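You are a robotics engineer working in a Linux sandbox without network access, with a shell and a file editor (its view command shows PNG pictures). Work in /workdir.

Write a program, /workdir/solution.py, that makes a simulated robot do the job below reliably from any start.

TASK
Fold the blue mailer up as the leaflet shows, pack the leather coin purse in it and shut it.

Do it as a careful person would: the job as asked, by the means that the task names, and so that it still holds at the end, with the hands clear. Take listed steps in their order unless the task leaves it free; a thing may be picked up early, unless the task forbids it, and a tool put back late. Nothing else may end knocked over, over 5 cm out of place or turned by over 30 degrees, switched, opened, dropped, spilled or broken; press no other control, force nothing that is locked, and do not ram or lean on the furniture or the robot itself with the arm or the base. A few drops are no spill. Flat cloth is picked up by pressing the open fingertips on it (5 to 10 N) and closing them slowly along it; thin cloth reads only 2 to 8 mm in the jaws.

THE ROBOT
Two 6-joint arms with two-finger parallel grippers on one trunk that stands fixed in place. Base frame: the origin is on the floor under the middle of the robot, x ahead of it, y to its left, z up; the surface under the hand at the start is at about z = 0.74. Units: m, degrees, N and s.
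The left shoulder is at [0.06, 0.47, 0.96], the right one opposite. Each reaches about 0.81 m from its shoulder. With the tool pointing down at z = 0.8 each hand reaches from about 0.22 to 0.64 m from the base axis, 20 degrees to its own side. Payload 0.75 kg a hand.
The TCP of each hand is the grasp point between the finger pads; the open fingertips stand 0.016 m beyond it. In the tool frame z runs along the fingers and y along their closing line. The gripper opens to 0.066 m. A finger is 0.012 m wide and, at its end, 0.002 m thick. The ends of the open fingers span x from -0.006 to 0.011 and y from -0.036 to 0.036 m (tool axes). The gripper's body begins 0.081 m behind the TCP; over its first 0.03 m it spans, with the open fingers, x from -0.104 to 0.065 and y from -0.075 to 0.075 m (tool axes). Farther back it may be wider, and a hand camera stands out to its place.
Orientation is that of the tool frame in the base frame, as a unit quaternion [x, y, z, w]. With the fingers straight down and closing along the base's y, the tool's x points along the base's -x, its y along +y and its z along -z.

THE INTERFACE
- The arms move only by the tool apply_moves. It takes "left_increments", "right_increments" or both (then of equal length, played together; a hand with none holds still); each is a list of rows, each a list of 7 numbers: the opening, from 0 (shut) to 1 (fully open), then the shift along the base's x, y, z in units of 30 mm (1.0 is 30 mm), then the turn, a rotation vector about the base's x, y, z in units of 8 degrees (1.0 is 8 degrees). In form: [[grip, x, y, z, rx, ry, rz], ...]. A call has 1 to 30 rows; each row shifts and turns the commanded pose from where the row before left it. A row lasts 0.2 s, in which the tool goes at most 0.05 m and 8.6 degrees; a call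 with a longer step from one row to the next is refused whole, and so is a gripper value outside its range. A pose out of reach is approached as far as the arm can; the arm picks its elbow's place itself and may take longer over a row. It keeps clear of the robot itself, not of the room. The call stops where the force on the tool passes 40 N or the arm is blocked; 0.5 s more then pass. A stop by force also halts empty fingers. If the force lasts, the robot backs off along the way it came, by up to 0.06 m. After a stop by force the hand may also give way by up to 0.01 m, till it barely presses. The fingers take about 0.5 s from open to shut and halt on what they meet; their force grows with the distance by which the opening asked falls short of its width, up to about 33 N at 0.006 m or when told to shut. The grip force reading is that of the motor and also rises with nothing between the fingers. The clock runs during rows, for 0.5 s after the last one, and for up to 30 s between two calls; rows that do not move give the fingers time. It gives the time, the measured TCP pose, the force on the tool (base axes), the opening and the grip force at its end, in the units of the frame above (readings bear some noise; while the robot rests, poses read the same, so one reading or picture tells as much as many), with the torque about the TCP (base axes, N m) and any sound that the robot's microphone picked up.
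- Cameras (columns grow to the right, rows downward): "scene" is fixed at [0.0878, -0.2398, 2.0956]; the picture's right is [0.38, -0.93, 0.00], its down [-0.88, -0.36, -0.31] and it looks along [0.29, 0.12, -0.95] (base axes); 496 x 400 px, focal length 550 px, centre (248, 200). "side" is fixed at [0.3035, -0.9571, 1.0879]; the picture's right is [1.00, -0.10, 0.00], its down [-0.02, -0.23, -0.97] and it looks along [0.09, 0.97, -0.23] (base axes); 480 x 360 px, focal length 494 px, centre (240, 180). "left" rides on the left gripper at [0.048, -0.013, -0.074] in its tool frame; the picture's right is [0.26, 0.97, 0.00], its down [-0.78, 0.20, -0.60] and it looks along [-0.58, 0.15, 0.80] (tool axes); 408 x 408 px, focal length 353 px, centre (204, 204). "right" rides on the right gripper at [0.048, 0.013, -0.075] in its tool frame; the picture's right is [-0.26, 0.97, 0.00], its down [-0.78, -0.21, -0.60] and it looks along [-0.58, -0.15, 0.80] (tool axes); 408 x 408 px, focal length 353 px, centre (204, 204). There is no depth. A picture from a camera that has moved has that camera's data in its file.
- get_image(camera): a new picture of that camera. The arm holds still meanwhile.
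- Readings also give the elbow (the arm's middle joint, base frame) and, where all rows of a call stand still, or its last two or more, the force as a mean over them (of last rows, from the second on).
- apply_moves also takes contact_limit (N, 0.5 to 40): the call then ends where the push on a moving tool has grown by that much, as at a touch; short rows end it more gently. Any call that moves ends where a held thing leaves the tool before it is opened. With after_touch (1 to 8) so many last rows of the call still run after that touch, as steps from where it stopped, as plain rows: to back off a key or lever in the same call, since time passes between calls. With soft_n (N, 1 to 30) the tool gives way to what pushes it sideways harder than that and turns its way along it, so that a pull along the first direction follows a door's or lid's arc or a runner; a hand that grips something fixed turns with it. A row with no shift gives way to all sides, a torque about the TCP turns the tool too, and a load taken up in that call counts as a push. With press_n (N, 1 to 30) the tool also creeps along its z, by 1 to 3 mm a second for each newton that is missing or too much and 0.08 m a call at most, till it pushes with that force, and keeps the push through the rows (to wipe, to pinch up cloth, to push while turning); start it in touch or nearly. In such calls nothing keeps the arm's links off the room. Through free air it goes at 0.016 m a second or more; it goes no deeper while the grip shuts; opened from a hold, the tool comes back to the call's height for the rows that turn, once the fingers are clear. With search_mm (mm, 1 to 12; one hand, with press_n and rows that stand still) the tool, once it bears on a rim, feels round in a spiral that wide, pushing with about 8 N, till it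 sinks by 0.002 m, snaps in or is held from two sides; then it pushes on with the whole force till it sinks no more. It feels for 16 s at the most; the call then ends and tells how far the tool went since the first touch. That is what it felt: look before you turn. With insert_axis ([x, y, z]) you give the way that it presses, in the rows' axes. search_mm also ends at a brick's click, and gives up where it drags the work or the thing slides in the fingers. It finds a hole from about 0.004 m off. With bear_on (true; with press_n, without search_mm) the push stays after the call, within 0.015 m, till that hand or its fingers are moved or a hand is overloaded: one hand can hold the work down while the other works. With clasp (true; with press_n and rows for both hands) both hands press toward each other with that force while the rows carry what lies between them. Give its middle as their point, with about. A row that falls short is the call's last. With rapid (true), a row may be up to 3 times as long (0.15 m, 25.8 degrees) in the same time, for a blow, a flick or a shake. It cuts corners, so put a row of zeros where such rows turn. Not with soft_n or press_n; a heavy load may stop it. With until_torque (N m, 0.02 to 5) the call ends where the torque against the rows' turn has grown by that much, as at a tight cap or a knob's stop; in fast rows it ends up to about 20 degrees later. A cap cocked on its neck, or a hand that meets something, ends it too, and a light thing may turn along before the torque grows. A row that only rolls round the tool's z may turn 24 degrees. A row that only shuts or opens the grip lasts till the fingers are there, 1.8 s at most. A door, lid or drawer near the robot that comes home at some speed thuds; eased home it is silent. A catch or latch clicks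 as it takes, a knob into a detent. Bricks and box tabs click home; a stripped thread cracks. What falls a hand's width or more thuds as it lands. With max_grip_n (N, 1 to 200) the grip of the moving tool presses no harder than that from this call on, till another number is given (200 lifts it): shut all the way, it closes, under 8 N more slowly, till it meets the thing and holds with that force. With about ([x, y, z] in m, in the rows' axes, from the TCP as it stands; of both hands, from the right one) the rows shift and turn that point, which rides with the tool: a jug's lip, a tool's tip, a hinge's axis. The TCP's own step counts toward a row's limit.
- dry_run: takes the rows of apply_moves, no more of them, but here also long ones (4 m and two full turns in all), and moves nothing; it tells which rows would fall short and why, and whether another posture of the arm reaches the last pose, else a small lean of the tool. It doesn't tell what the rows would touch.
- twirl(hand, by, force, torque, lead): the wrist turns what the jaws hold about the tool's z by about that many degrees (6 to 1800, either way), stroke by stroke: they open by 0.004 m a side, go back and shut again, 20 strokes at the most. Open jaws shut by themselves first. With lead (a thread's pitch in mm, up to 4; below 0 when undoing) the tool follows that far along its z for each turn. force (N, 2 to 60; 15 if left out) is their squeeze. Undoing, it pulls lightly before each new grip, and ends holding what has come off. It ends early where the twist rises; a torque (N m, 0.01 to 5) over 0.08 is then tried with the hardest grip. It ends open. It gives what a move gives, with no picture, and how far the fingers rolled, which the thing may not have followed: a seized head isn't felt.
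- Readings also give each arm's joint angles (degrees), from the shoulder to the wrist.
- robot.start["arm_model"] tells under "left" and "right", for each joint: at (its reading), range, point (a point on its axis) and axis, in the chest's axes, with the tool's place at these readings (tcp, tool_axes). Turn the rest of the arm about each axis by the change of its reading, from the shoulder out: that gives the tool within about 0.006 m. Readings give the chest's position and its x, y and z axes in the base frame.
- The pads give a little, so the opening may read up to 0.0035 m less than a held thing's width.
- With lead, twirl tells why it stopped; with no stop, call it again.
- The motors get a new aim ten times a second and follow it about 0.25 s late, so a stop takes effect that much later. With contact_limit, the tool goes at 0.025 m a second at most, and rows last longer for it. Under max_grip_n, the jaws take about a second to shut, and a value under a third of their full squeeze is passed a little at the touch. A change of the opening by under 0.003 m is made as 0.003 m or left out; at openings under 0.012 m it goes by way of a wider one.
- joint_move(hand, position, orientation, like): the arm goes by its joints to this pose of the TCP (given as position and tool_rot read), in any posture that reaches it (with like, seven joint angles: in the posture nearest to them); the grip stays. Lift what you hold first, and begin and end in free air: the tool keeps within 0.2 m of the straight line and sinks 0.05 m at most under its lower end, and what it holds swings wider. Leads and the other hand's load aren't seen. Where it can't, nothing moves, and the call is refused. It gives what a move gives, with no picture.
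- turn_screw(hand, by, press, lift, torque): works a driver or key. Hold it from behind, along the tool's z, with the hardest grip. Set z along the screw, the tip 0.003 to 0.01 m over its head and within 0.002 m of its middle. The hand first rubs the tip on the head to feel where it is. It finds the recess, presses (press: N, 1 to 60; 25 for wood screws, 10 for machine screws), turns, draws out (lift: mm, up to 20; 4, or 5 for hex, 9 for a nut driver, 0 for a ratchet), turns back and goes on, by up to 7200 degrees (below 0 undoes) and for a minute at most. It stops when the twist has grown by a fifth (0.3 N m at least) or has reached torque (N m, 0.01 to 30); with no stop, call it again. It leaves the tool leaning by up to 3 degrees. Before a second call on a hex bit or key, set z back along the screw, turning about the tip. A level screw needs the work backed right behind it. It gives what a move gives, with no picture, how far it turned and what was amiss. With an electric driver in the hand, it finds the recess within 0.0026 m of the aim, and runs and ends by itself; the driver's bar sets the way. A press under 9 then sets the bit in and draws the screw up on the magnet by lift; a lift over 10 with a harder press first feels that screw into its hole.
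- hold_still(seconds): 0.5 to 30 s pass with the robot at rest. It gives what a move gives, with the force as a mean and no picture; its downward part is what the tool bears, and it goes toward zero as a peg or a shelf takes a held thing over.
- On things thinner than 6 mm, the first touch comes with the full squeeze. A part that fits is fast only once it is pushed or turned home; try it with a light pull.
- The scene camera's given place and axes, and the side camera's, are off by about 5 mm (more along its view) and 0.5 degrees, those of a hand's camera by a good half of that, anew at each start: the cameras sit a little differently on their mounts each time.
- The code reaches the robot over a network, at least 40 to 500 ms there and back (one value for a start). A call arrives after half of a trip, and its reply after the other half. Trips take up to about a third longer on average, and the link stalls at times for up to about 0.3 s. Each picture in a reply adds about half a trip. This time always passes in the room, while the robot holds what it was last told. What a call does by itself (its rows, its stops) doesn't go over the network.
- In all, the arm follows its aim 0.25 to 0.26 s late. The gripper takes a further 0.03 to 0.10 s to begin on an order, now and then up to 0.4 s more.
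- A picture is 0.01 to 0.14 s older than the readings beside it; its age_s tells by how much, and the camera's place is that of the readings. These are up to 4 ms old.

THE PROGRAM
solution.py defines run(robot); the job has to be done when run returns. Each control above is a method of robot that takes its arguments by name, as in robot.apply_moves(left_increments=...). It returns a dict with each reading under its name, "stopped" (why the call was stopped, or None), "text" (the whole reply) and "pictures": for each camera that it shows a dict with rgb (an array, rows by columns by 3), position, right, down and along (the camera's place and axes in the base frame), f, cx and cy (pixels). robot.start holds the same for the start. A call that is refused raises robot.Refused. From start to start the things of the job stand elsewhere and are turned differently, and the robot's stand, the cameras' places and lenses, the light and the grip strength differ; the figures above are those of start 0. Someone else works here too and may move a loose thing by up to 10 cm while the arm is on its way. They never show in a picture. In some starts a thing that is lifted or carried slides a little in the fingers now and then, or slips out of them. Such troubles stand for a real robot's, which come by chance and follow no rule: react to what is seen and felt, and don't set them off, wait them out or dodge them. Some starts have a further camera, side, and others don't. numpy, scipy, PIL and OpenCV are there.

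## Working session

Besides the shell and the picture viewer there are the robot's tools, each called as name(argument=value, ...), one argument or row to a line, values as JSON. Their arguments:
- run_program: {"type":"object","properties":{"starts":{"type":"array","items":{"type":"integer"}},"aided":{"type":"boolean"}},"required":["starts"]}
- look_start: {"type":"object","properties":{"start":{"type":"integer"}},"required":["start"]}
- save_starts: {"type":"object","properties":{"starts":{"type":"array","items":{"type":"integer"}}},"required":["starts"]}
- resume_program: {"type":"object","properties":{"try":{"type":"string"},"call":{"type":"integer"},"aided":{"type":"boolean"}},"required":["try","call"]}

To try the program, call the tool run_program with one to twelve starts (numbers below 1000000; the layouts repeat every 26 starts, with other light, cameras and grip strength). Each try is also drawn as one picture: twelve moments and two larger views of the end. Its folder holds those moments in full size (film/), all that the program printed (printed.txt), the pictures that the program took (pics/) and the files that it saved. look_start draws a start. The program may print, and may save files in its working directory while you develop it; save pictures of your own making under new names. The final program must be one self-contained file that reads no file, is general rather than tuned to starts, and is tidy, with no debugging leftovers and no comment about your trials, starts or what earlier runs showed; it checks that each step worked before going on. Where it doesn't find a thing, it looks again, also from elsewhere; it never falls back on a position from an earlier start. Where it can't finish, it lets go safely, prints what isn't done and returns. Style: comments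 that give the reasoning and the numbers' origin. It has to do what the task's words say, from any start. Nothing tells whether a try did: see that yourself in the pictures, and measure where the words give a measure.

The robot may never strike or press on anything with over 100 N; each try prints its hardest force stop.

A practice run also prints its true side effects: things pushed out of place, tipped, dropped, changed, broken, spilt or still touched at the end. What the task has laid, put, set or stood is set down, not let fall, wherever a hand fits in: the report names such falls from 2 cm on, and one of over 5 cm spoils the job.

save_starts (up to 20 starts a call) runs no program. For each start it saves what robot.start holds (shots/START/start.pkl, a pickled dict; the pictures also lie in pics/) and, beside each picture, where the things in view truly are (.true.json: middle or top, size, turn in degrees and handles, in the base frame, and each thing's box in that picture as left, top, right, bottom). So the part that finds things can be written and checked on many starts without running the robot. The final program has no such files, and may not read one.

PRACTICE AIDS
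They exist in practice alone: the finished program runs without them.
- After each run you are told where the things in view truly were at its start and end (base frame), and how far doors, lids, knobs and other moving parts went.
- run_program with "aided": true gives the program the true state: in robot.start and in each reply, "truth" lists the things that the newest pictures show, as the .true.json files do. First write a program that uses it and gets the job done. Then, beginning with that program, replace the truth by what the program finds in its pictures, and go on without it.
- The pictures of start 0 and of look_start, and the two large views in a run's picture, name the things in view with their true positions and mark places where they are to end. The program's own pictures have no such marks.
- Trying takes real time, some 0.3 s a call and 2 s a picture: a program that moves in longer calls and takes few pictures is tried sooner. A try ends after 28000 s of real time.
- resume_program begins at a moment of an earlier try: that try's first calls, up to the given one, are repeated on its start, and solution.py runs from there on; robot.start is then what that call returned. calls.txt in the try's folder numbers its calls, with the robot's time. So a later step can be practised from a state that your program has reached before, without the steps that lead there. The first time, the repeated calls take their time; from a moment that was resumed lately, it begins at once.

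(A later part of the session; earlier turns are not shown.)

```bash
cd /workdir; cat src/c_vision.py
```

```text
# ---------------------------------------------------------------- seeing
NAMES = list(PANELS)
# Where a crease can come to rest, by the last word of its name. The table stops most of them at 0, and
# none keeps much over a right angle.
RANGE = {"front": (-3, 92), "back": (-3, 92), "lid": (-60, 93), "tuck": (-30, 92), "wing": (-30, 102), "ear": (-6, 98),
         "outer": (-3, 91), "top": (-6, 96), "inner": (-6, 98)}
# The outline of an open fingertip as the hand's own camera sees it, tool frame.
FINGERTIP = np.array([(-10.8, 35.4, -13.1), (-0.5, 32.5, 15.3), (9.4, 32.8, 16.0), (13.0, 45.6, -6.2)])
PURSE = block((-50, 50), (-23, 23), (4, 22))     # it measures 104 x 50 x 24; this leaves out its rounded edges


def rigid(R, t):
    return np.vstack([np.column_stack([R, t]), (0, 0, 0, 1)])


def nudge(change, about):
    """The rigid motion for a shift and a turn (three numbers each) about a point."""
    R = turn(np.radians(change[3:]))
    return rigid(R, change[:3] + about - R @ about)


class View:
    """A picture and where it was taken from.

    card is 1 on the blue card and -1 on the wood; orange is 1 on the purse and -0.5 on card or wood."""

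    def __init__(self, picture, correction):
        R = Rotation.from_matrix(np.column_stack([picture[k] for k in ("right", "down", "along")])).as_matrix()
        self.given = rigid(R, np.array(picture["position"]) * 1000)
        self.place = correction @ self.given
        self.f, self.centre = picture["f"], np.array([picture["cx"], picture["cy"]]) - 0.5
        self.rgb = cv2.GaussianBlur(np.asarray(picture["rgb"], np.float32), (0, 0), 0.6)
        red, green, blue = cv2.split(self.rgb)
        self.blue, self.shade = blue - red, np.log(green + blue + 20)
        tint = self.blue / (blue + red + 20)
        # With the colour cast taken out, the tint is -0.17 on the wood, -0.31 on the purse and 0.34 on the
        # card. The robot is grey: where a pixel is neither card nor wood, nothing is concluded from it.
        wood = (tint < -0.05) & (red > 70)
        self.tint = tint - (np.clip(np.median(tint[wood]) + 0.17, -0.07, 0.07) if wood.mean() > 0.05 else 0)
        self.card = (self.tint > 0.24).astype(np.float32) - (self.tint < -0.085)
        hue = (red - green) / np.maximum(red - blue, 1)      # 0.55 on the purse; yellow is 0.1, red 0.8
        orange = (self.tint < -0.245) & (np.abs(hue - 0.53) < 0.18) & (red > 50)
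        self.orange = np.where(orange, 1, -0.5 * np.abs(self.card)).astype(np.float32)
        self.card[orange] = 0

    def project(self, points):
        local = (points - self.place[:3, 3]) @ self.place[:3, :3]
        return self.centre + self.f * local[..., :2] / np.maximum(local[..., 2:], 1)

    def rays(self, pixels):
        flat = (pixels - self.centre) / self.f
        return flat @ self.place[:3, :2].T + self.place[:3, 2]

    def sample(self, channel, pixels):
        return cv2.remap(channel, pixels.astype(np.float32), None, cv2.INTER_LINEAR)

    def ground(self, channel, xs, ys):
        """A channel as it appears on the table's plane: rows run along x, columns along y."""
        points = block(ys, xs, [TABLE])[:, [1, 0, 2]].reshape(len(xs), len(ys), 3)
        return self.sample(channel, self.project(points))


def paint(image, polygons, value):
    for polygon in polygons:
        cv2.fillPoly(image, [np.round(np.clip(polygon, -2000, 2000) * 16).astype(np.int32)], value, shift=4)
    return image


def locate(view, evidence, shape, near, reach, attitudes, cell):
    """Slide and turn a shape over the table, within reach of near, till it covers the most evidence.

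    shape(attitude) gives its polygons about its own origin. Returns x, y, attitude and the share that agrees."""
    eye = view.place[:3, 3]

    def cast(polygon):
        points = polygon + (*near, TABLE)
        return (eye + (points - eye) * ((eye[2] - TABLE) / np.maximum(eye[2] - points[:, 2:], 30)))[:, :2] - near

    shadows = {attitude: [cast(polygon) / cell for polygon in shape(attitude)] for attitude in attitudes}
    corners = np.vstack([polygon for shadow in shadows.values() for polygon in shadow])
    low, high = np.floor(corners.min(0)).astype(int) - 1, np.ceil(corners.max(0)).astype(int) + 2
    steps = int(reach / cell)
    seen = view.ground(evidence, *(near[k] + cell * np.arange(low[k] - steps, high[k] + steps) for k in (0, 1)))
    best = (-np.inf,)
    for attitude, shadow in shadows.items():
        template = paint(np.zeros(high - low, np.float32), [(polygon - low)[:, ::-1] for polygon in shadow], 1)
        _, score, _, (column, row) = cv2.minMaxLoc(cv2.matchTemplate(seen, template, cv2.TM_CCORR))
        x, y = near[0] + (row - steps) * cell, near[1] + (column - steps) * cell
        best = max(best, (score, x, y, attitude, score / template.sum()))
    return best[1:]


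def mailer_shape(mailer):
    """A shape for locate: the mailer as it is folded now, with its yaw as the attitude."""
    def shape(yaw):
        m = Mailer(0, 0, yaw)
        m.fold = mailer.fold
        return [polygon - TABLE * UP for polygon in m.polygons()]
    return shape


def purse_shape(attitude):
    """attitude: the purse's yaw, and its tilt where one end rests on a wall."""
    yaw, tilt = attitude
    corners = PURSE @ turn((0, np.radians(tilt), 0)).T @ turn(UP * np.radians(yaw)).T + 52 * abs(sind(tilt)) * UP
    faces = (0, 2, 6, 4), (1, 3, 7, 5), (0, 1, 3, 2), (4, 5, 7, 6), (0, 1, 5, 4), (2, 3, 7, 6)
    return [corners[list(face)] for face in faces]


def make_edges():
    """Points 4.5 mm apart on all outlines: panel number, flat position and the direction out of the panel."""
    rows = []
    for number, panel in enumerate(NAMES):
        corners = np.array(PANELS[panel][3], np.float32)
        sense = np.sign(cv2.contourArea(corners, True))
        for a, b in zip(corners, np.roll(corners, -1, 0)):
            n, (du, dv) = int(np.linalg.norm(b - a) / 4.5), unit(b - a)
            if n > 1:
                rows += [(number, *(a + (b - a) * (k + 0.5) / n), 0, sense * dv, -sense * du, 0) for k in range(n)]
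    rows = np.array(rows)
    return rows[:, 0].astype(int), rows[:, 1:4], rows[:, 4:]


def make_chart():
    """Which panel lies where on the blank, two cells to a mm."""
    chart = np.full((704, 780), -1, np.int16)
    for number, panel in enumerate(NAMES):
        paint(chart, [2 * (np.array(PANELS[panel][3]) - CHART_CORNER)], number)
    return chart


EDGE_PANEL, EDGE_POINT, EDGE_OUT = make_edges()
CHART_CORNER = np.array([-195, -105])
CHART = make_chart()


def ancestors(panel):
    """The creases that carry a panel, from its own inward."""
    return [panel] + ancestors(PANELS[panel][0]) if panel != "base" else []


def depth_on(number, R, t, eye, rays):
    """How far along each ray the near face of a panel is met; infinite for a miss."""
    origin, rays = (eye - t) @ R, rays @ R
    depth = (np.sign(origin[2]) - origin[2]) / (rays[:, 2] + 1e-9)
    cells = np.clip(2 * (origin[:2] + depth[:, None] * rays[:, :2] - CHART_CORNER) + 0.5, 0, (779, 703)).astype(int)
    return np.where((CHART[cells[:, 1], cells[:, 0]] == number) & (depth > 0), depth, np.inf)


class Outline:
    """The mailer's edges as one view should show them. A rim has the table beyond it; a seam has card
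    on both sides, which differs in shade since it is turned by over 30 degrees or lies well behind."""

    def __init__(self, mailer, view):
        Rs, ts = (np.array(part) for part in zip(*mailer.frames().values()))
        eye = view.place[:3, 3]
        face = np.sign(((eye - ts) * Rs[:, :, 2]).sum(1))

        def first_hit(pixels):
            rays = view.rays(pixels)
            depth = np.array([depth_on(number, R, t, eye, rays) for number, (R, t) in enumerate(zip(Rs, ts))])
            return depth.argmin(0), depth.min(0)

        R = Rs[EDGE_PANEL]
        points = np.einsum("nij,nj->ni", R, EDGE_POINT + face[EDGE_PANEL, None] * UP) + ts[EDGE_PANEL]
        outward = np.einsum("nij,nj->ni", R, EDGE_OUT)
        pixels = view.project(points)
        normals = (view.project(points + np.cross(outward, R[:, :, 2])) - pixels)[:, ::-1] * (1, -1)
        normals *= np.sign(((view.project(points + outward) - pixels) * normals).sum(1, keepdims=True))
        normals /= np.linalg.norm(normals, axis=1, keepdims=True) + 1e-9
        depth = (points - eye) @ view.place[:3, 2]
        seen = (first_hit(pixels)[1] > depth - 3) & (np.abs(pixels - view.centre) < view.centre - 4).all(1)
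        points, pixels, normals, depth, self.panel = (a[seen] for a in (points, pixels, normals, depth, EDGE_PANEL))
        (inner, inner_depth), (outer, outer_depth), (_, far_depth) = (
            first_hit(pixels + k * normals) for k in (-2.5, 2.5, 5))
        self.rim = np.isfinite(inner_depth) & np.isinf(outer_depth) & np.isinf(far_depth)
        angled = (Rs[inner, :, 2] * Rs[outer, :, 2]).sum(1) * face[inner] * face[outer] < cosd(30)
        self.seam = np.isfinite(inner_depth + outer_depth) & (angled | (outer_depth > depth + 15))
        self.view, self.points, self.pixels, self.normals, self.depth = view, points, pixels, normals, depth

    def measure(self, reach):
        """How many pixels outward of each point the picture shows an edge; NaN for none within reach.
        An edge counts only with the right colours 3 pixels to either side, which rules out the robot's."""
        view, steps = self.view, np.arange(-reach - 3, reach + 3.1, 0.5)
        lines = self.pixels[:, None] + steps[:, None] * self.normals[:, None]
        card, blue, shade = (view.sample(channel, lines) for channel in (view.card, view.blue, view.shade))
        # Both slopes are scaled so that a plain edge has 1 or more and the pictures' grain well under a half.
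        fall = np.maximum(blue[:, :-2] - blue[:, 2:], 0) / 25
        step = np.abs(shade[:, :-2] - shade[:, 2:]) / 0.06
        slope = np.where(self.rim[:, None], fall, step)
        beyond = np.where(self.rim[:, None], card[:, 12:] < -0.5, self.seam[:, None] & (card[:, 12:] > 0.5))
        expected = (card[:, :-12] > 0.5) & beyond
        nearness = 1 - 0.4 * np.abs(steps[6:-6]) / reach
        score = (np.minimum(slope[:, 5:-5], 3) * nearness + 0.01 * slope[:, 5:-5]) * expected
        around = score.argmax(1)[:, None] + np.arange(1, 10)
        weights = np.take_along_axis(slope, around, 1) ** 2 + 1e-9
        offset = (weights * steps[around + 1]).sum(1) / weights.sum(1)
        return np.where(score.max(1) > 0.45, offset, np.nan)

    def sensitivity(self):
        """Pixels outward per mm that a point moves in the room."""
        view = self.view
        across = self.normals @ view.place[:3, :2].T * view.f
        along = ((self.pixels - view.centre) * self.normals).sum(1)[:, None] * view.place[:3, 2]
        return (across - along) / self.depth[:, None]


def fit(mailer, views, doubts, view_doubt, reaches, pose_doubt=(10, 10, 4)):
    """Move the mailer, its creases and, a little, each view till the edges agree (Gauss-Newton).

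    The doubts are standard deviations beforehand: of each crease's angle, of a view (a shift and a turn
    about the mailer), and of the mailer's x, y and yaw. reaches: how many pixels off an edge is sought
    in each round. Returns the information matrix and each view's count of edges that fit."""
    hinges, n = list(doubts), 3 + len(doubts)
    prior = np.r_[pose_doubt, list(doubts.values()), np.tile(np.repeat(view_doubt, 3), len(views))] ** -2.0
    swings = np.array([[hinge in ancestors(panel) for hinge in hinges] for panel in NAMES])
    total = np.zeros(len(prior))
    for reach in reaches:
        frames, middle = mailer.frames(), mailer.at(0, 0, 0)
        rows, offsets, spreads, owner = [], [], [], []
        for k, view in enumerate(views):
            outline = Outline(mailer, view)
            if not len(outline.points):
                continue
            offset, g = outline.measure(reach), outline.sensitivity()
            moment = np.radians(np.cross(outline.points - middle, g))
            J = np.zeros((len(g), len(prior)))
            J[:, :2], J[:, 2] = g[:, :2], moment[:, 2]
            for column, hinge in enumerate(hinges):
                (R, t), (_, crease, away, _) = frames[hinge], PANELS[hinge]
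                lever, axis = outline.points - (t + R @ (*crease, 0)), R @ (away[1], -away[0], 0)
                J[:, 3 + column] = swings[outline.panel, column] * np.radians(np.cross(lever, g) @ axis)
            J[:, n + 6 * k:n + 6 * k + 6] = -np.hstack([g, moment])
            found = np.isfinite(offset)
            rows.append(J[found])
            offsets.append(offset[found])
            # Neighbouring points share their errors, so each counts for less than its own noise says.
            spreads.append(np.where(outline.rim, 1.2, 3.0)[found])
            owner.append(np.full(found.sum(), k))
        if not rows:
            return np.diag(prior), np.zeros(len(views), int)
        J, offset, spread, owner = np.vstack(rows), *map(np.concatenate, (offsets, spreads, owner))
        change, scale = np.zeros(len(prior)), max(0.7, reach / 4)
        for width in (3, 1.5, 1, 1):      # Cauchy weights that narrow step by step shut false edges out
            weight = 1 / (1 + ((offset - J @ change) / (width * scale)) ** 2) / spread ** 2
            information = J.T @ (J * weight[:, None]) + np.diag(prior)
            change = np.linalg.solve(information, J.T @ (weight * offset) - prior * total)
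        total += change
        mailer.x, mailer.y, mailer.yaw = np.array([mailer.x, mailer.y, mailer.yaw]) + change[:3]
        for hinge, by in zip(hinges, change[3:]):
            mailer.fold[hinge] += by
        for k, view in enumerate(views):
            view.place = nudge(change[n + 6 * k:n + 6 * k + 6], middle) @ view.place
    return information, np.bincount(owner[np.abs(offset - J @ change) < 1], minlength=len(views))


def possible(hinge, angle):
    low, high = RANGE[hinge.split()[-1]]
    return low <= angle <= high


class Patches:
    """Scores guesses of the mailer by areas: card should show where it is, wood where it is not, and
    each face should be evenly lit. Unlike edges, this also tells far guesses apart."""

    def __init__(self, mailer, views, reach):
        self.views, self.known = [], {}
        for view in views:
            # Samples 4 mm apart, far enough round the mailer to cover it even if it was moved by reach.
            middle = mailer.at(0, 40, 30)
            scale = view.f / np.linalg.norm(middle - view.place[:3, 3])
            steps = np.arange(-120 - reach, 120 + reach, 4.0) * scale
            pixels = view.project(middle) + np.dstack(np.meshgrid(steps, steps))
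            card, shade = (view.sample(channel, pixels) for channel in (view.card, view.shade))
            sure = np.abs(card) > 0.9
            self.views.append((view.place[:3, 3], view.rays(pixels[sure]), card[sure] > 0, shade[sure]))

    def cost(self, mailer):
        """1 for each sample of the wrong colour, and up to 0.6 for each that is a fifth off its face's shade."""
        frames, total = mailer.frames(), 0
        for k, (eye, rays, card, shade) in enumerate(self.views):
            nearest, owner = np.full(len(rays), np.inf), np.zeros(len(rays), int)
            for number, (R, t) in enumerate(frames.values()):
                key = (k, number, R.round(4).tobytes(), t.round(2).tobytes())
                    depth = depth_on(number, R, t, eye, rays)
                    hits = np.flatnonzero(np.isfinite(depth))
                    self.known[key] = hits, depth[hits]
                hits, depth = self.known[key]
                front = depth < nearest[hits]
                nearest[hits[front]], owner[hits[front]] = depth[front], number
            covered = np.isfinite(nearest)
            owner, shade = owner[covered & card], shade[covered & card]
            mean = np.bincount(owner, shade) / np.maximum(np.bincount(owner), 1)
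            total += (covered != card).sum() + 0.6 * np.minimum(((shade - mean[owner]) / 0.2) ** 2, 1).sum()
        return total

    def search(self, mailer, hinges):
        """Try each of these creases all through its range, alone and against one that carries it. A small
        cost per degree keeps a crease that no view shows at its expected angle."""
        expected = dict(mailer.fold)

        def cost(folds):
            mailer.fold = folds
            return self.cost(mailer) + 0.5 * sum(abs(folds[h] - expected[h]) for h in hinges)

        moves = [{h: 1} for h in hinges] + [{a: 1, b: -1} for a in hinges for b in hinges if a in ancestors(b)[1:]]
        best = dict(expected)
        for steps in (np.arange(-120, 121, 6), np.arange(-100, 101, 4), np.arange(-6, 7, 2)):
            for move in moves:
                guesses = [{**best, **{h: best[h] + sense * step for h, sense in move.items()}} for step in steps]
                best = min([best] + [g for g in guesses if all(possible(h, g[h]) for h in move)], key=cost)
        mailer.fold = best


def track(mailer, views, loose, reach):
    """The mailer as the views show it, and how many edge points bear that out.
    loose: the creases that may be far from what is expected. reach: how far it may have been moved."""
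    loose = sorted(({"back", "lid"} | set(loose)) - mailer.firm)     # these two stand tall and are easily brushed
    expected, mailer, patches = mailer, mailer.copy(), Patches(mailer, views, reach)
    patches.search(mailer, loose)
    # That it was moved as a whole is believed only if this explains the pictures clearly better.
    for moved in (expected.copy(), mailer.copy()):
        here, yaws = np.array([moved.x, moved.y]), moved.yaw + 3 * np.arange(-(reach // 9), reach // 9 + 1)
        moved.x, moved.y, moved.yaw, _ = locate(views[0], views[0].card, mailer_shape(moved), here, reach, yaws, 3)
        if np.hypot(moved.x - expected.x, moved.y - expected.y) + abs(moved.yaw - expected.yaw) > 6:
            patches.search(moved, loose)
            if patches.cost(moved) < 0.85 * patches.cost(mailer):
                mailer = moved
    doubts = {hinge: 8.0 if hinge in loose else 2.0 for hinge in mailer.fold if hinge not in mailer.firm}
    _, counts = fit(mailer, views, doubts, (0.8, 0.2), (8, 5, 3, 2))
    return mailer, counts.sum()


def leaflet_foot(view):
    """Points along the near edge of the white leaflet, if one stands on the table."""
    xs, ys = np.arange(380, 900, 5.0), np.arange(-450, 451, 5.0)
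    # In blue, the paper is 1.6 to 2.1 times as bright as the wood, and the robot's grey 1.25 times at most.
    wood = np.median(view.rgb[view.card < 0][:, 2])
    white = (np.abs(view.tint - 0.03) < 0.1) & (view.rgb[..., 2] > 1.33 * wood)
    white = (view.ground(white.astype(np.float32), xs, ys) > 0.5).astype(np.uint8)
    _, labels, stats, _ = cv2.connectedComponentsWithStats(cv2.morphologyEx(white, cv2.MORPH_CLOSE, np.ones((3, 3))))
    white = np.isin(labels, np.flatnonzero(stats[1:, cv2.CC_STAT_AREA] > 300) + 1)      # 75 square cm or more
    return np.array([(xs[column.argmax()], y, TABLE) for column, y in zip(white.T, ys) if column.any()]).reshape(-1, 3)


# ---------------------------------------------------------------- gauging the arms
def register(mailer, view):
    """Correct a view by the flat blank in it. Returns the information on its place, or None where under
    60 edge points (270 mm of outline) fit. The search goes 60 mm, as 6 degrees of error make some 40."""
    here = np.array([mailer.x, mailer.y])
    x, y, yaw, _ = locate(view, view.card, mailer_shape(mailer), here, 60, mailer.yaw + np.arange(-10, 11, 2), 3)
    view.place = nudge(np.r_[here - (x, y), 0, 0, 0, mailer.yaw - yaw], np.array([x, y, TABLE])) @ view.place
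    information, count = fit(mailer, [view], {}, (12, 3), (14, 10, 7, 5, 3, 2), (1e-3,) * 3)
    return information[3:, 3:] if count[0] >= 60 else None


def camera_shift(arm, shots):
    """How far a hand's camera sits from its given place, going by the dark, open fingertips in its
    pictures. shots: (joint readings, view); in their mean the background is even."""
    tools = [rigid(R, p - R @ TIP) for p, R in (arm.forward(q) for q, _ in shots)]
    view = copy(shots[0][1])
    view.place = np.mean([np.linalg.inv(tool) @ v.given for tool, (_, v) in zip(tools, shots)], axis=0)
    shade = np.mean([np.exp(v.shade) for _, v in shots], axis=0)
    points = np.vstack([np.linspace(a, b, 12)[2:-2] for a, b in zip(FINGERTIP, FINGERTIP[1:])])
    along = np.repeat(np.diff(FINGERTIP, axis=0), 8, axis=0)
    outward = np.cross(along, points - view.place[:3, 3] * (1, 0, 1))
    outward /= np.linalg.norm(outward, axis=1, keepdims=True)
    points, outward = (np.vstack([a, a * (1, -1, 1)]) for a in (points, outward))
    best = np.zeros(3)
    for step, width in ((1.5, 1.2), (0.5, 0.5), (0.15, 0.25)):      # coarse to fine, for the most contrast
        shifts = best + step * block(*[np.arange(-7, 8)] * 3)
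        outside, inside = (view.sample(shade, view.project(points + side * outward - shifts[:, None]))
                           for side in (width, -width))
        best = shifts[(outside - inside).sum(1).argmax()]
    return best


def hand_correction(arm, q, offset, mount):
    """From where a hand's camera is read to be to where it is."""
    (p0, R0), (p1, R1) = arm.forward(q), arm.forward(q + offset)
    return rigid(R1, p1) @ nudge(mount, CAMERA[arm.name] - TIP) @ np.linalg.inv(rigid(R0, p0))


def adjust(arms, sightings, middle):
    """Set the joints' offsets and the cameras' mounts so that all views of one blank agree.

    sightings: (hand, joint readings, registered view, its information). Returns the motion that takes the
    blank from where it was assumed to where it is, and each sighting's misfit in standard deviations."""
    # The errors to be expected: the blank's x, y and yaw; for each arm its joints, and its camera's given ones.
    spread = np.r_[15, 15, 3, np.tile(np.repeat((2.0, 3.0, 0.3), (6, 3, 3)), 2)]
    # Beyond its own error, each view has that of the joints' play: about 0.6 mm and 0.12 degrees.
    play = np.diag(np.repeat((0.6, 0.12), 3) ** 2)
    whiten = [np.linalg.inv(np.linalg.cholesky(np.linalg.inv(information) + play)) for *_, information in sightings]
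    shifts = {h: camera_shift(arms[h], [(q, view) for hand, q, view, _ in sightings if hand == h]) for h in HANDS}

    def unpack(x):
        x = x * spread
        parts = {h: (np.radians(v[:6]), v[6:]) for h, v in zip(HANDS, x[3:].reshape(2, 12))}
        return nudge(np.r_[x[:2], 0, 0, 0, x[2]], middle), parts

    def misfits(x):
        blank, parts = unpack(x)
        result = []
        for (hand, q, view, _), W in zip(sightings, whiten):
            T = blank @ view.place @ np.linalg.inv(hand_correction(arms[hand], q, *parts[hand]) @ view.given)
            result.append(W @ np.r_[T[:3, :3] @ middle + T[:3, 3] - middle, np.degrees(rotvec(T[:3, :3]))])
        return np.array(result)

    def residuals(x):
        # The fingertips, which the camera places to about 0.4 mm, tell its mount from the last joints' offsets.
        tips = [mount[:3] + np.cross(np.radians(mount[3:]), TIP - CAMERA[h]) - shifts[h]
                for h, (_, mount) in unpack(x)[1].items()]
        return np.r_[(misfits(x) * weights[:, None]).ravel(), np.ravel(tips) / 0.4, x]

    x, weights = np.zeros(len(spread)), np.ones(len(sightings))
    for _ in range(3):
        x = least_squares(residuals, x, method="lm", xtol=1e-3, ftol=1e-3).x
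        misfit = np.sqrt((misfits(x) ** 2).mean(1))
        weights = 1 / np.sqrt(1 + (misfit / 2) ** 2)
    blank, parts = unpack(x)
    for hand, (offset, mount) in parts.items():
        arms[hand].offset, arms[hand].mount = offset, mount
    return blank, misfit
```

```bash
cd /workdir; cat src/a_arm.py src/dev.py src/dev2.py src/z_main.py src/0_head.py
```

```text
import re
from copy import copy
from functools import lru_cache, partial
from itertools import product

import cv2
import numpy as np
from scipy.optimize import least_squares
from scipy.spatial import ConvexHull
from scipy.spatial.transform import Rotation

# ---------------------------------------------------------------- the arms
HANDS = ("left", "right")
OTHER = {"left": "right", "right": "left"}
SIDE = {"left": -1, "right": 1}       # the end of the mailer that each hand is nearer to
UP = np.array([0.0, 0.0, 1.0])
TABLE = 740.0                         # the given height of the work surface
PLATE = (188.0, 960.0)                # the robot's base plate: it keeps its hands out of x and z below these
OPEN = 66.0                           # the jaws' widest gap
FULL_GRIP = 200                       # the limit on their force that stands for none
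TIP = np.array([5.0, 0.0, 16.0])      # middle of the shut fingertips, tool frame; all poses here are of this point
# The hand cameras' places and lines of sight in the tool frame, as given.
CAMERA = {"left": np.array([48.0, -13, -74]), "right": np.array([48.0, 13, -75])}
CAMERA_AXIS = {"left": np.array([-0.58, 0.15, 0.8]), "right": np.array([-0.58, -0.15, 0.8])}
JOINTS = [0, 1, 3, 4, 5, 6]           # the third of the seven joint readings never changes
# The joints are soft, so the hand stops up to a centimetre short of its command. These figures, from the
# shoulder out, are fitted to the gap between commanded and read poses; they leave about 2 mm of it.
STIFFNESS = np.array([150.0, 280.0, 280.0, 25.0, 80.0, 25.0])    # N m per radian, against a push at the hand
SAG = np.array([0, 0.19, 0.15, 0.7, 0.5, 0])                     # degrees per N m of the links' weight
FRICTION = np.array([0.18, 0.43, 0.45, 0.14, 0.26, 0.2])         # degrees by which a turning joint trails
FRICTION_PER_LOAD = np.array([0, 0.12, 0, 0, 0, 0])              # and so much more per N m of that weight


class Failed(Exception):
    """A step did not go as planned."""


def unit(v):
    v = np.asarray(v, float)
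    return v / np.linalg.norm(v)


def turn(vector):
    """The matrix for a rotation vector."""
    return cv2.Rodrigues(np.asarray(vector, float))[0]


def rotvec(matrix):
    return Rotation.from_matrix(matrix).as_rotvec()


def axes(z, x_hint):
    """Tool orientation with the fingers along z and the camera's side towards x_hint."""
    z = unit(z)
    x = unit(np.asarray(x_hint, float) - z * (z @ x_hint))
    return np.column_stack([x, np.cross(z, x), z])


def sind(a):
    return np.sin(np.radians(a))


def cosd(a):
    return np.cos(np.radians(a))


class Arm:
    """One arm: its kinematics, where it truly is, and what it has to be told to get somewhere.

    q holds the joint readings and aim the readings that are wanted; offset makes either of them true
    angles. command is the pose that the robot has been told, which the rows change step by step."""

    def __init__(self, start, name):
        self.name = name
        model = start["arm_model"][name]
        chest = np.array([0.0, 0.0, start["chest position"][2]]) * 1000
        self.q_model = np.radians(model["at"])[JOINTS]
        self.points = np.array(model["point"])[JOINTS] * 1000 + chest
        self.axes = np.array([unit(model["axis"][j]) for j in JOINTS])
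        self.limits = np.radians(model["range"])[JOINTS]
        self.tool = Rotation.from_matrix(np.array(model["tool_axes"]).T).as_matrix()
        self.tip = np.array(model["tcp"]) * 1000 + chest + self.tool @ TIP
        self.offset = np.zeros(6)     # true joint angles minus the read ones
        self.mount = np.zeros(6)      # how the camera sits off its given place: a shift and a turn
        self.read(start)
        self.forget_command()
        self.gap, self.grip = OPEN, FULL_GRIP

    def forward(self, q, jacobian=False):
        """The fingertips' place and orientation. With the Jacobian, self.joints gets the joints' places."""
        R, t = np.eye(3), np.zeros(3)
        points, directions = np.zeros((6, 3)), np.zeros((6, 3))
        for j in range(6):
            points[j], directions[j] = R @ self.points[j] + t, R @ self.axes[j]
            R = R @ turn(self.axes[j] * (q[j] - self.q_model[j]))
            t = points[j] - R @ self.points[j]
        p, R = R @ self.tip + t, R @ self.tool
        if jacobian:
            self.joints = points
            return p, R, np.vstack([np.cross(directions, p - points).T, directions.T])
        return p, R

    def inverse(self, p, R, q):
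        """The joint angles near q for a pose, by damped least squares. Turns count as at 200 mm, the hand's length."""
        scale = np.array([1, 1, 1, 200, 200, 200.0])
        q = q.copy()
        for _ in range(60):
            p1, R1, J = self.forward(q, True)
            error = np.r_[p - p1, rotvec(R @ R1.T)] * scale
            if np.abs(error).max() < 0.01:
                break
            J = J * scale[:, None]
            step = np.linalg.solve(J.T @ J + 4 * np.eye(6), J.T @ error)
            q += step * min(1, 0.3 / np.abs(step).max())
        return q

    def solve(self, p, R):
        """True joint angles for a pose, with the wrist bent the way that keeps it off its limits."""
        bearing = np.arctan2(p[1] - self.points[0][1], p[0] - self.points[0][0])
        q = self.q_model.copy()
        q[0] += np.sign(self.axes[0][2]) * (bearing - np.arctan2(*(self.tip - self.points[0])[1::-1]))
        p0, R0 = self.forward(q)
        for t in (0.33, 0.67, 1):
            q = self.inverse(p0 + t * (p - p0), turn(t * rotvec(R @ R0.T)) @ R0, q)
        if q[4] < 0:
            q = q * (1, 1, 1, 1, -1, 1) + (0, 0, 0, np.pi, 0, np.pi)
        q[3:] = (q[3:] + np.pi) % (2 * np.pi) - np.pi
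        return q

    def reaches(self, p, R, bend=18):
        """Whether a pose can be held with no joint at its limit and with the wrist and the elbow both bent.
        Near a straight wrist, or one more than 585 mm from the shoulder, the arm stops following its rows."""
        q = self.solve(p, R)
        tip = self.forward(q, True)[0]
        inside = ((q > self.limits[:, 0] + 0.05) & (q < self.limits[:, 1] - 0.05)).all()
        bent = q[4] > np.radians(bend) and np.linalg.norm(self.joints[4] - self.joints[1]) < 585
        return inside and bent and np.linalg.norm(tip - p) < 1

    def placed(self, q, p):
        """The joint angles that bring the fingertips to p with the wrist joints left as they are."""
        q = q.copy()
        for _ in range(12):
            tip, _, J = self.forward(q, True)
            if np.abs(p - tip).max() < 0.05:
                break
            step = np.linalg.solve(J[:3, :3].T @ J[:3, :3] + 100 * np.eye(3), J[:3, :3].T @ (p - tip))
            q[:3] += step * min(1, 0.3 / np.abs(step).max())
        return q

    def route(self, q0, q1):
        """Poses on a straight line between two postures. The wrist joints turn evenly, so that the wrist
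        neither stretches out on the way nor meets its limits."""
        p0, p1 = self.forward(q0)[0], self.forward(q1)[0]
        n = int(max(1, np.ceil(np.linalg.norm(p1 - p0) / 25), np.ceil(np.degrees(np.abs(q1 - q0).max()) / 7)))
        return [self.forward(self.placed(q0 + (q1 - q0) * t, p0 + (p1 - p0) * t)) for t in np.arange(1, n + 1) / n]

    def read(self, reply):
        # The joints are read to 0.1 degrees only; the tool's pose gives them more finely.
        R = Rotation.from_quat(reply[self.name + "_tool_rot"]).as_matrix()
        p = np.array(reply[self.name + "_position"]) * 1000 + R @ TIP
        self.q = self.inverse(p, R, np.radians(reply[self.name + "_joint angles"])[JOINTS])
        self.width = reply[self.name + "_width"] * 1000

    def forget_command(self):
        """Start afresh: no push, and no knowledge of which way each joint last turned."""
        self.way, self.push = np.zeros(6), np.zeros(3)
        self.guess_command()

    def guess_command(self):
        """A stop, or a row that falls short, leaves the command at whatever holds the arm where it got to."""
        self.aim, self.anchor, self.exact = self.q.copy(), self.q.copy(), False
        self.command = self.forward(self.aim + self.lead())

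    def pose(self):
        """Where the fingertips truly are."""
        return self.forward(self.q + self.offset)

    def goal(self):
        """Where they are meant to be."""
        return self.forward(self.aim + self.offset)

    def lead(self):
        """How far the command has to lead the joints: their sag under gravity, friction and push."""
        _, R, J = self.forward(self.aim, True)
        shoulder, elbow, wrist = self.joints[[1, 2, 4]]
        # Upper arm, forearm and hand: centre, nominal mass in kg, and how many joints carry it.
        links = ((shoulder + elbow) / 2, 0.8, 2), ((elbow + wrist) / 2, 0.75, 3), (wrist + 90 * R[:, 2], 0.75, 6)
        load = np.zeros(6)
        for centre, kg, n in links:
            load[:n] += (np.cross(centre - self.joints, -9.81e-3 * kg * UP) * J[3:].T).sum(1)[:n]
        drag = FRICTION + FRICTION_PER_LOAD * np.abs(load)
        return np.radians(self.way * drag - SAG * load) + J[:3].T @ self.push / 1000 / STIFFNESS

    def row(self, p, R, gap, push):
        """The row that brings the true fingertips to (p, R), pushing there with this force. The force is set
        through the joints' stiffness, since friction swamps its reading."""
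        self.push = push
        self.aim = self.inverse(p, R, self.aim + self.offset) - self.offset
        # Play of 0.05 degrees keeps the lead from flipping on a joint that barely moves.
        play = np.radians(0.05)
        moved = np.abs(self.aim - self.anchor) > play
        self.way[moved] = np.sign(self.aim - self.anchor)[moved]
        self.anchor = np.clip(self.anchor, self.aim - play, self.aim + play)
        p1, R1 = self.forward(self.aim + self.lead())
        p0, R0 = self.command
        shift, spin = (p1 - R1 @ TIP) - (p0 - R0 @ TIP), np.degrees(rotvec(R1 @ R0.T))
        # A row may go 50 mm and 8.6 degrees; what is cut off here is made up in the next one.
        scale = min(1, 49 / (np.linalg.norm(shift) + 1e-9), 8.5 / (np.linalg.norm(spin) + 1e-9))
        # The robot counts in 0.1 mm and 0.01 degrees; rounding here keeps both sums alike.
        shift, spin = np.round(shift * scale, 1), np.round(spin * scale, 2)
        R1 = turn(np.radians(spin)) @ R0
        self.command = (p0 - R0 @ TIP + shift + R1 @ TIP, R1)
        self.gap = gap
        return [float(v) for v in (gap / OPEN, *shift / 30, *spin / 8)]


def glide(start, end, step):
    """Evenly spaced (tip, orientation, gap, push) from start, exclusive, to end; 7.5 degrees apart at most."""
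    (p0, R0, _, f0), (p1, R1, gap, f1) = start, end
    spin = rotvec(R1 @ R0.T)
    n = int(max(1, np.ceil(np.linalg.norm(p1 - p0) / step), np.ceil(np.degrees(np.linalg.norm(spin)) / 7.5)))
    return [(p0 + (p1 - p0) * k / n, turn(spin * k / n) @ R0, gap, f0 + (f1 - f0) * k / n) for k in range(1, n + 1)]


class Rig:
    """Both arms, and all calls that move them."""

    def __init__(self, robot):
        self.robot = robot
        self.arm = {h: Arm(robot.start, h) for h in HANDS}
        self.clicked = False          # whether the tab that is being worked on has been heard to go home

    def path(self, hand, stops, step):
        """One pose for each row. What a stop leaves out or gives as None stays as it was."""
        arm = self.arm[hand]
        last, rows = (*arm.goal(), arm.gap, arm.push), []
        for stop in stops:
            stop = tuple(stop) + (None,) * (4 - len(stop))
            stop = (np.asarray(stop[0], float),) + tuple(b if a is None else a for a, b in zip(stop[1:], last[1:]))
            rows += glide(last, stop, step)
            last = stop
        return rows

    def move(self, step=20.0, wait=0, touch=None, grip=FULL_GRIP, carrying=False, **stops):
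        """Take the hands through their lists of (tip[, orientation[, gap[, push]]]), by step mm a row,
        then stand still for so many rows. Raises Failed where the robot stops short."""
        paths = {h: self.path(h, s, step) for h, s in stops.items()}
        n = max(map(len, paths.values())) + wait
        done = 0
        while done < n:
            batch = range(done, min(n, done + 30))
            args = {h + "_increments": [self.arm[h].row(*path[min(k, len(path) - 1)]) for k in batch]
                    for h, path in paths.items()}
            if touch:
                args["contact_limit"] = touch
            if any(self.arm[h].grip != grip for h in paths):
                args["max_grip_n"] = grip
            reply = self.robot.apply_moves(**args)
            for h in paths:
                self.arm[h].grip = grip
            for arm in self.arm.values():
                arm.read(reply)
            done = batch.stop
            self.clicked |= "click" in reply["text"]
            stopped = reply["stopped"]
            if stopped:
                # A stop resets the command of both arms, so one that was holding has to press anew.
                for h, arm in self.arm.items():
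                    paths.setdefault(h, [(*arm.goal(), arm.gap, arm.push)])
                    arm.forget_command()
                if carrying or "left the tool" not in stopped:
                    raise Failed("the move was " + stopped)
                # A flap that folds away between the jaws counts as a slip, too: go on from that row.
                row = re.search(r"row (\d+)", stopped)
                done = min(n - 1, batch.start + int(row[1])) if row else batch.start
            for h in paths:
                if h + " hand out of reach" in reply["text"]:
                    self.arm[h].guess_command()
                    raise Failed(f"the {h} hand could not reach")

    def jump(self, hand, p, R):
        """A move by the joints. Unlike rows it sets the command outright, so afterwards that is known exactly."""
        arm = self.arm[hand]
        aim = arm.inverse(p, R, arm.q + arm.offset) - arm.offset
        p1, R1 = arm.forward(aim)
        position, quaternion = np.round((p1 - R1 @ TIP) / 1000, 4), Rotation.from_matrix(R1).as_quat()
        arm.read(self.robot.joint_move(hand=hand, position=position.tolist(), orientation=quaternion.tolist()))
        arm.forget_command()
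        arm.command, arm.exact = (position * 1000 + R1 @ TIP, R1), True

    def picture(self, camera):
        return self.robot.get_image(camera=camera)["pictures"][camera]


# ---------------- development only
import pickle, os, sys
np.set_printoptions(suppress=True, linewidth=200, precision=1)
RESUME = None
def short(n):
    n = n.replace('blue mailer ', '').replace('lid wing', 'wing').replace('wall top', 'top').replace(' wall', '').replace(' flap', '')
    return {'blue mailer': 'base', 'leather coin purse': 'purse'}.get(n, n)
def load_log(name):
    L = []
    with open(f'/workdir/runs/{name}/log.pkl', 'rb') as f:
        while True:
            try: L.append(pickle.load(f))
            except EOFError: return L
def key(r): return str(r["left_joint angles"] + r["right_joint angles"] if "left_joint angles" in r else [np.round(p["position"], 4).tolist() for p in r["pictures"].values()])
class Spy:
    def __init__(s, robot):
        s.robot = robot; s.start = robot.start; s.Refused = robot.Refused; s.n = 0; s.ex = None; s.truth = {}; s.fresh = []
        s.out = open('out.txt', 'w'); s.f = open('log.pkl', 'wb'); s.state = None; s.last = robot.start
        if robot.start.get('time_s', 9) > 1:      # resumed: find the saved state of that moment
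            import glob
            for name in sorted(glob.glob('/workdir/runs/*/state*.key'))[::-1]:
                if open(name).read() == key(robot.start): break
            else: name = f'/workdir/runs/{RESUME[0]}/state{RESUME[1]}.key'
            s.state = pickle.load(open(name[:-3] + 'pkl', 'rb')); s.n = int(re.search(r'state(\d+)', name)[1]); s.say('resumed', name)
            s.start = s.state['start']; s.truth = s.state['truth']
        pickle.dump(s.start, s.f); s.see(robot.start)
    def see(s, r):
        for t in r.get('truth', []): s.truth[short(t['name'])] = t
        if 'truth' in r: s.fresh = [short(t['name']) for t in r['truth']]
    def __getattr__(s, name):
        def f(**kw):
            try: r = getattr(s.robot, name)(**kw)
            except s.robot.Refused as e: r = dict(refused=str(e))
            s.n += 1
            if 'rig' in s.__dict__: r['arms'] = {h: (a.aim.copy(), a.way.copy(), a.push.copy(), a.lead()) for h, a in s.rig.arm.items()}
            pickle.dump((s.n, name, kw, r), s.f); s.f.flush()
            if 'refused' in r: s.say('REFUSED', name, r['refused'][:200]); raise s.robot.Refused(r['refused'])
            s.see(r); s.last = r if name != 'get_image' else {**s.last, **r}; s.lastkey = r
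            if name != 'get_image':
                ex = [l for l in r['text'].split('\n') if l and not l.startswith(('left_', 'right_', 'time_s', 'chest', 'stops so far', 'every row')) and 'joints allow a turn' not in l]
                if ex and ex != s.ex: s.say('TEXT', str(ex)[:200])
                s.ex = ex
            return r
        return f
    def say(s, *a): print(s.n, *a, file=s.out, flush=True)
    def angles(s):
        ab = lambda n: ''.join(w[0] for w in n.split()).upper() if ' ' in n else n
        return ' '.join(f"{ab(n)}={t['now']:.0f}{'' if n in s.fresh else '?'}" for n, t in sorted(s.truth.items()) if 'now' in t and s.changed(n, t['now']))
    def changed(s, n, a):
        shown = s.__dict__.setdefault('shown', {})
        if abs(shown.get(n, 0) - a) >= 1.5: shown[n] = a; return True
    def mailer(s, old=None):
        b = s.truth['base']; m = Mailer(b['centre'][0] * 1000, b['centre'][1] * 1000, b['yaw'])
        if old and 'base' not in s.fresh: m.x, m.y, m.yaw = old.x, old.y, old.yaw
        for n in m.fold:
            if n in s.truth: m.fold[n] = s.truth[n]['now']
        N = [n for n in m.fold if n in s.fresh]
        def chain(n): return [] if n == 'base' else chain(PANELS[n][0]) + [n]
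        H = sorted({a for n in N for a in chain(n) if a not in s.fresh})
        x0 = np.array([m.x, m.y, m.yaw] + [m.fold[n] for n in H], float)
        def res(x):
            m.x, m.y, m.yaw = x[:3]; m.fold.update(zip(H, x[3:])); r = list(0.03 * (x - x0))
            for n in N:
                u, v = PANELS[n][1]; v = v or {'front ear': -74.9, 'back ear': 74.9, 'wing': 148.5}.get(n.split(' ', 1)[-1], 0)
                r += list(m.at(u, v, 0, n) - np.array(s.truth[n]['pivot']) * 1000)
                if 'inner' in n: r += list(m.at(np.sign(u) * 163, 0, 0, n) - np.array(s.truth[n]['centre']) * 1000)
            return np.array(r)
        if len(N) >= 4 and not b.get('tilt', 0) > 3:
            x = x0.copy()
            for _ in range(6):
                r = res(x); x = x - np.linalg.lstsq(np.array([(res(x + e * .01) - r) / .01 for e in np.eye(len(x))]).T, r, rcond=None)[0]
            res(x)
            for n in H:
                if n in s.truth: s.truth[n] = dict(s.truth[n], now=m.fold[n])
        return m
RESCUE = True
class X(Job):
    """job with logging; the truth only checks (and, with RESCUE, repairs) what the pictures gave"""
    def __init__(s, robot):
        s.sp = Spy(robot); Job.__init__(s, s.sp); s.sp.rig = s.rig; s.tm = None; s.aided = 'truth' in robot.start; s.lf = open('looks.pkl', 'wb'); s.k = 0
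        if s.sp.state:
            st = s.sp.state
            for h in HANDS: s.arm[h].__dict__.update(st['arm'][h])  
            s.__dict__.update(st['job']); s.m = Mailer(0, 0, 0); s.m.__dict__.update(st['m']); s.rig.clicked = st.get('clicked', False)
    def true(s):
        s.raw = s.sp.mailer(s.__dict__.get('raw')); t = s.raw.copy()
        if 'gauge' not in s.__dict__: s.gauge = (s.m.yaw - t.yaw, np.array([t.x, t.y, 0]), np.array([s.m.x, s.m.y, 0])); s.sp.say('gauge', s.gauge[0], s.gauge[2] - s.gauge[1])
        t.x, t.y, _ = turn(UP * np.radians(s.gauge[0])) @ (np.array([t.x, t.y, 0]) - s.gauge[1]) + s.gauge[2]; t.yaw += s.gauge[0]
        return t
    def view(s, c):
        v = Job.view(s, c); v.cam = c; v.n = s.sp.n; v.place0 = v.place.copy(); return v
    def update(s, views, reach=NUDGED):
        import time
        before, loose, t = s.m.copy(), sorted(s.loose), time.process_time()
        if s.aided: s.tm = s.true()
        pickle.dump(dict(views=[(v.cam, v.n, v.place0) for v in views], before=before.__dict__, loose=loose, truth=s.tm and s.tm.__dict__, fresh=s.sp.fresh, holder=s.holder), s.lf); s.lf.flush()
        d = Job.update(s, views, reach); m, tm = s.m, s.tm
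        ab = lambda n: ''.join(w[0] for w in n.split()).upper() if ' ' in n else n
        if not s.aided:
            s.sp.say('look %.0f %.0f %.1f' % (m.x, m.y, m.yaw), ' '.join(f'{ab(n)}={a:.0f}' for n, a in m.fold.items() if abs(a) > 2.5)); return d
        e = np.array([m.x - tm.x, m.y - tm.y, m.yaw - tm.yaw]); bad = {n: m.fold[n] - tm.fold[n] for n in m.fold if abs(m.fold[n] - tm.fold[n]) > 3 and n not in m.firm and n.split()[-1] not in ('top', 'inner')}
        s.sp.say('look', e, ' '.join(f'{ab(n)}{a:+.0f}' for n, a in bad.items()), '|', s.sp.angles(), '%.1fs' % (time.process_time() - t))
        if RESCUE and (np.hypot(*e[:2]) > 8 or max(map(abs, bad.values()), default=0) > 8):
            s.sp.say('RESCUE'); m.fold.update({n: tm.fold[n] for n in bad})
            if np.hypot(*e[:2]) > 8: m.x, m.y, m.yaw = tm.x, tm.y, tm.yaw
        return d
    def save(s):
        job = {k: v for k, v in s.__dict__.items() if k in ('loose', 'purse', 'leaflet', 'holder', 'scene_correction', 'places', 'clicked', 'k', 'gauge')}
        pickle.dump(dict(start=s.sp.start, truth=s.sp.truth, arm={h: s.arm[h].__dict__ for h in HANDS}, m=s.m.__dict__, job=job, clicked=s.rig.clicked), open(f'state{s.sp.n}.pkl', 'wb'))
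        open(f'state{s.sp.n}.key', 'w').write(key(s.sp.__dict__.get('lastkey', s.sp.last)))
    def note(s, tag, h=None):
        txt = ''
        if h:
            a = s.arm[h]; B = s.m.frame()[0]
            txt = f"{h[0]} at {B.T @ (a.pose()[0] - s.m.at(0, 0, -1))} err {B.T @ (a.pose()[0] - a.goal()[0])} F {np.round(B.T @ np.array(s.sp.last[h + '_wrist_force']))} w{a.width:.1f} g{s.sp.last[h + '_grasp_force']:.0f}"
        if s.aided and h and 'gauge' in s.__dict__:
            m = s.true(); txt += ' ' + s.sp.angles() + ' | %.0f %.0f %.1f ' % (m.x, m.y, m.yaw) + str(s.sp.truth['base'].get('tilt') or '')
        s.sp.say(tag, txt)

UNTIL = 99; FROM = None
def run(robot):
    j = X(robot)
    try:
        if not j.sp.state:
            j.prepare()
            j.sp.say('places', np.round(j.places).ravel(), *[np.r_[np.degrees(a.offset), a.mount[:3]] for a in j.arm.values()])
        steps = j.steps()
        if FROM is not None and j.sp.state: j.k = FROM
        while j.k < min(UNTIL, len(steps)):
            j.save(); j.sp.say('=====', j.k, steps[j.k][0], 't=%.0f' % j.sp.last.get('time_s', 0))
            j.achieve(*steps[j.k]); j.k += 1
        j.save(); j.sp.say('===== END', 't=%.0f' % j.sp.last.get('time_s', 0))
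    except (Failed, robot.Refused) as e:
        j.sp.say('FAILED', e); j.rig.picture('scene')
    except Exception:
        import traceback; j.sp.say(traceback.format_exc())


def run(robot):
    job, undone = Job(robot), ["the mailer found, folded, packed and shut"]
    try:
        job.prepare()
        steps = job.steps()
        for k, step in enumerate(steps):
            undone = [name for name, *_ in steps[k:]]
            job.achieve(*step)
        print("The mailer is folded, packed and shut.")
    except Exception as mishap:
        # Whatever the reason, the hands must not be left holding or pressing anything.
        print(f"Stopped: {mishap}. Not done: {'; '.join(undone)}.")
        job.back_off()
"""Fold the blue mailer from its flat blank, pack the coin purse in it and shut it.

The order is the leaflet's: long walls up, ears in, side walls up, side walls rolled over the ears and
locked, tuck flap and wings folded, lid shut. The purse goes in just before the lid comes down.

The card is modelled as stiff panels on springy creases. The flat blank first serves as a gauge for
the arms' and cameras' errors. From then on one hand holds the work while the other folds, mostly by
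pushing a crease well past its mark so that it springs back to it. After each step the model is fitted
to fresh pictures, and the step is repeated until they show that it is done.

Lengths are in mm, forces in N and angles in degrees, except for joint angles and rotation vectors,
which are in radians. Only the calls to the robot use metres.
"""
```

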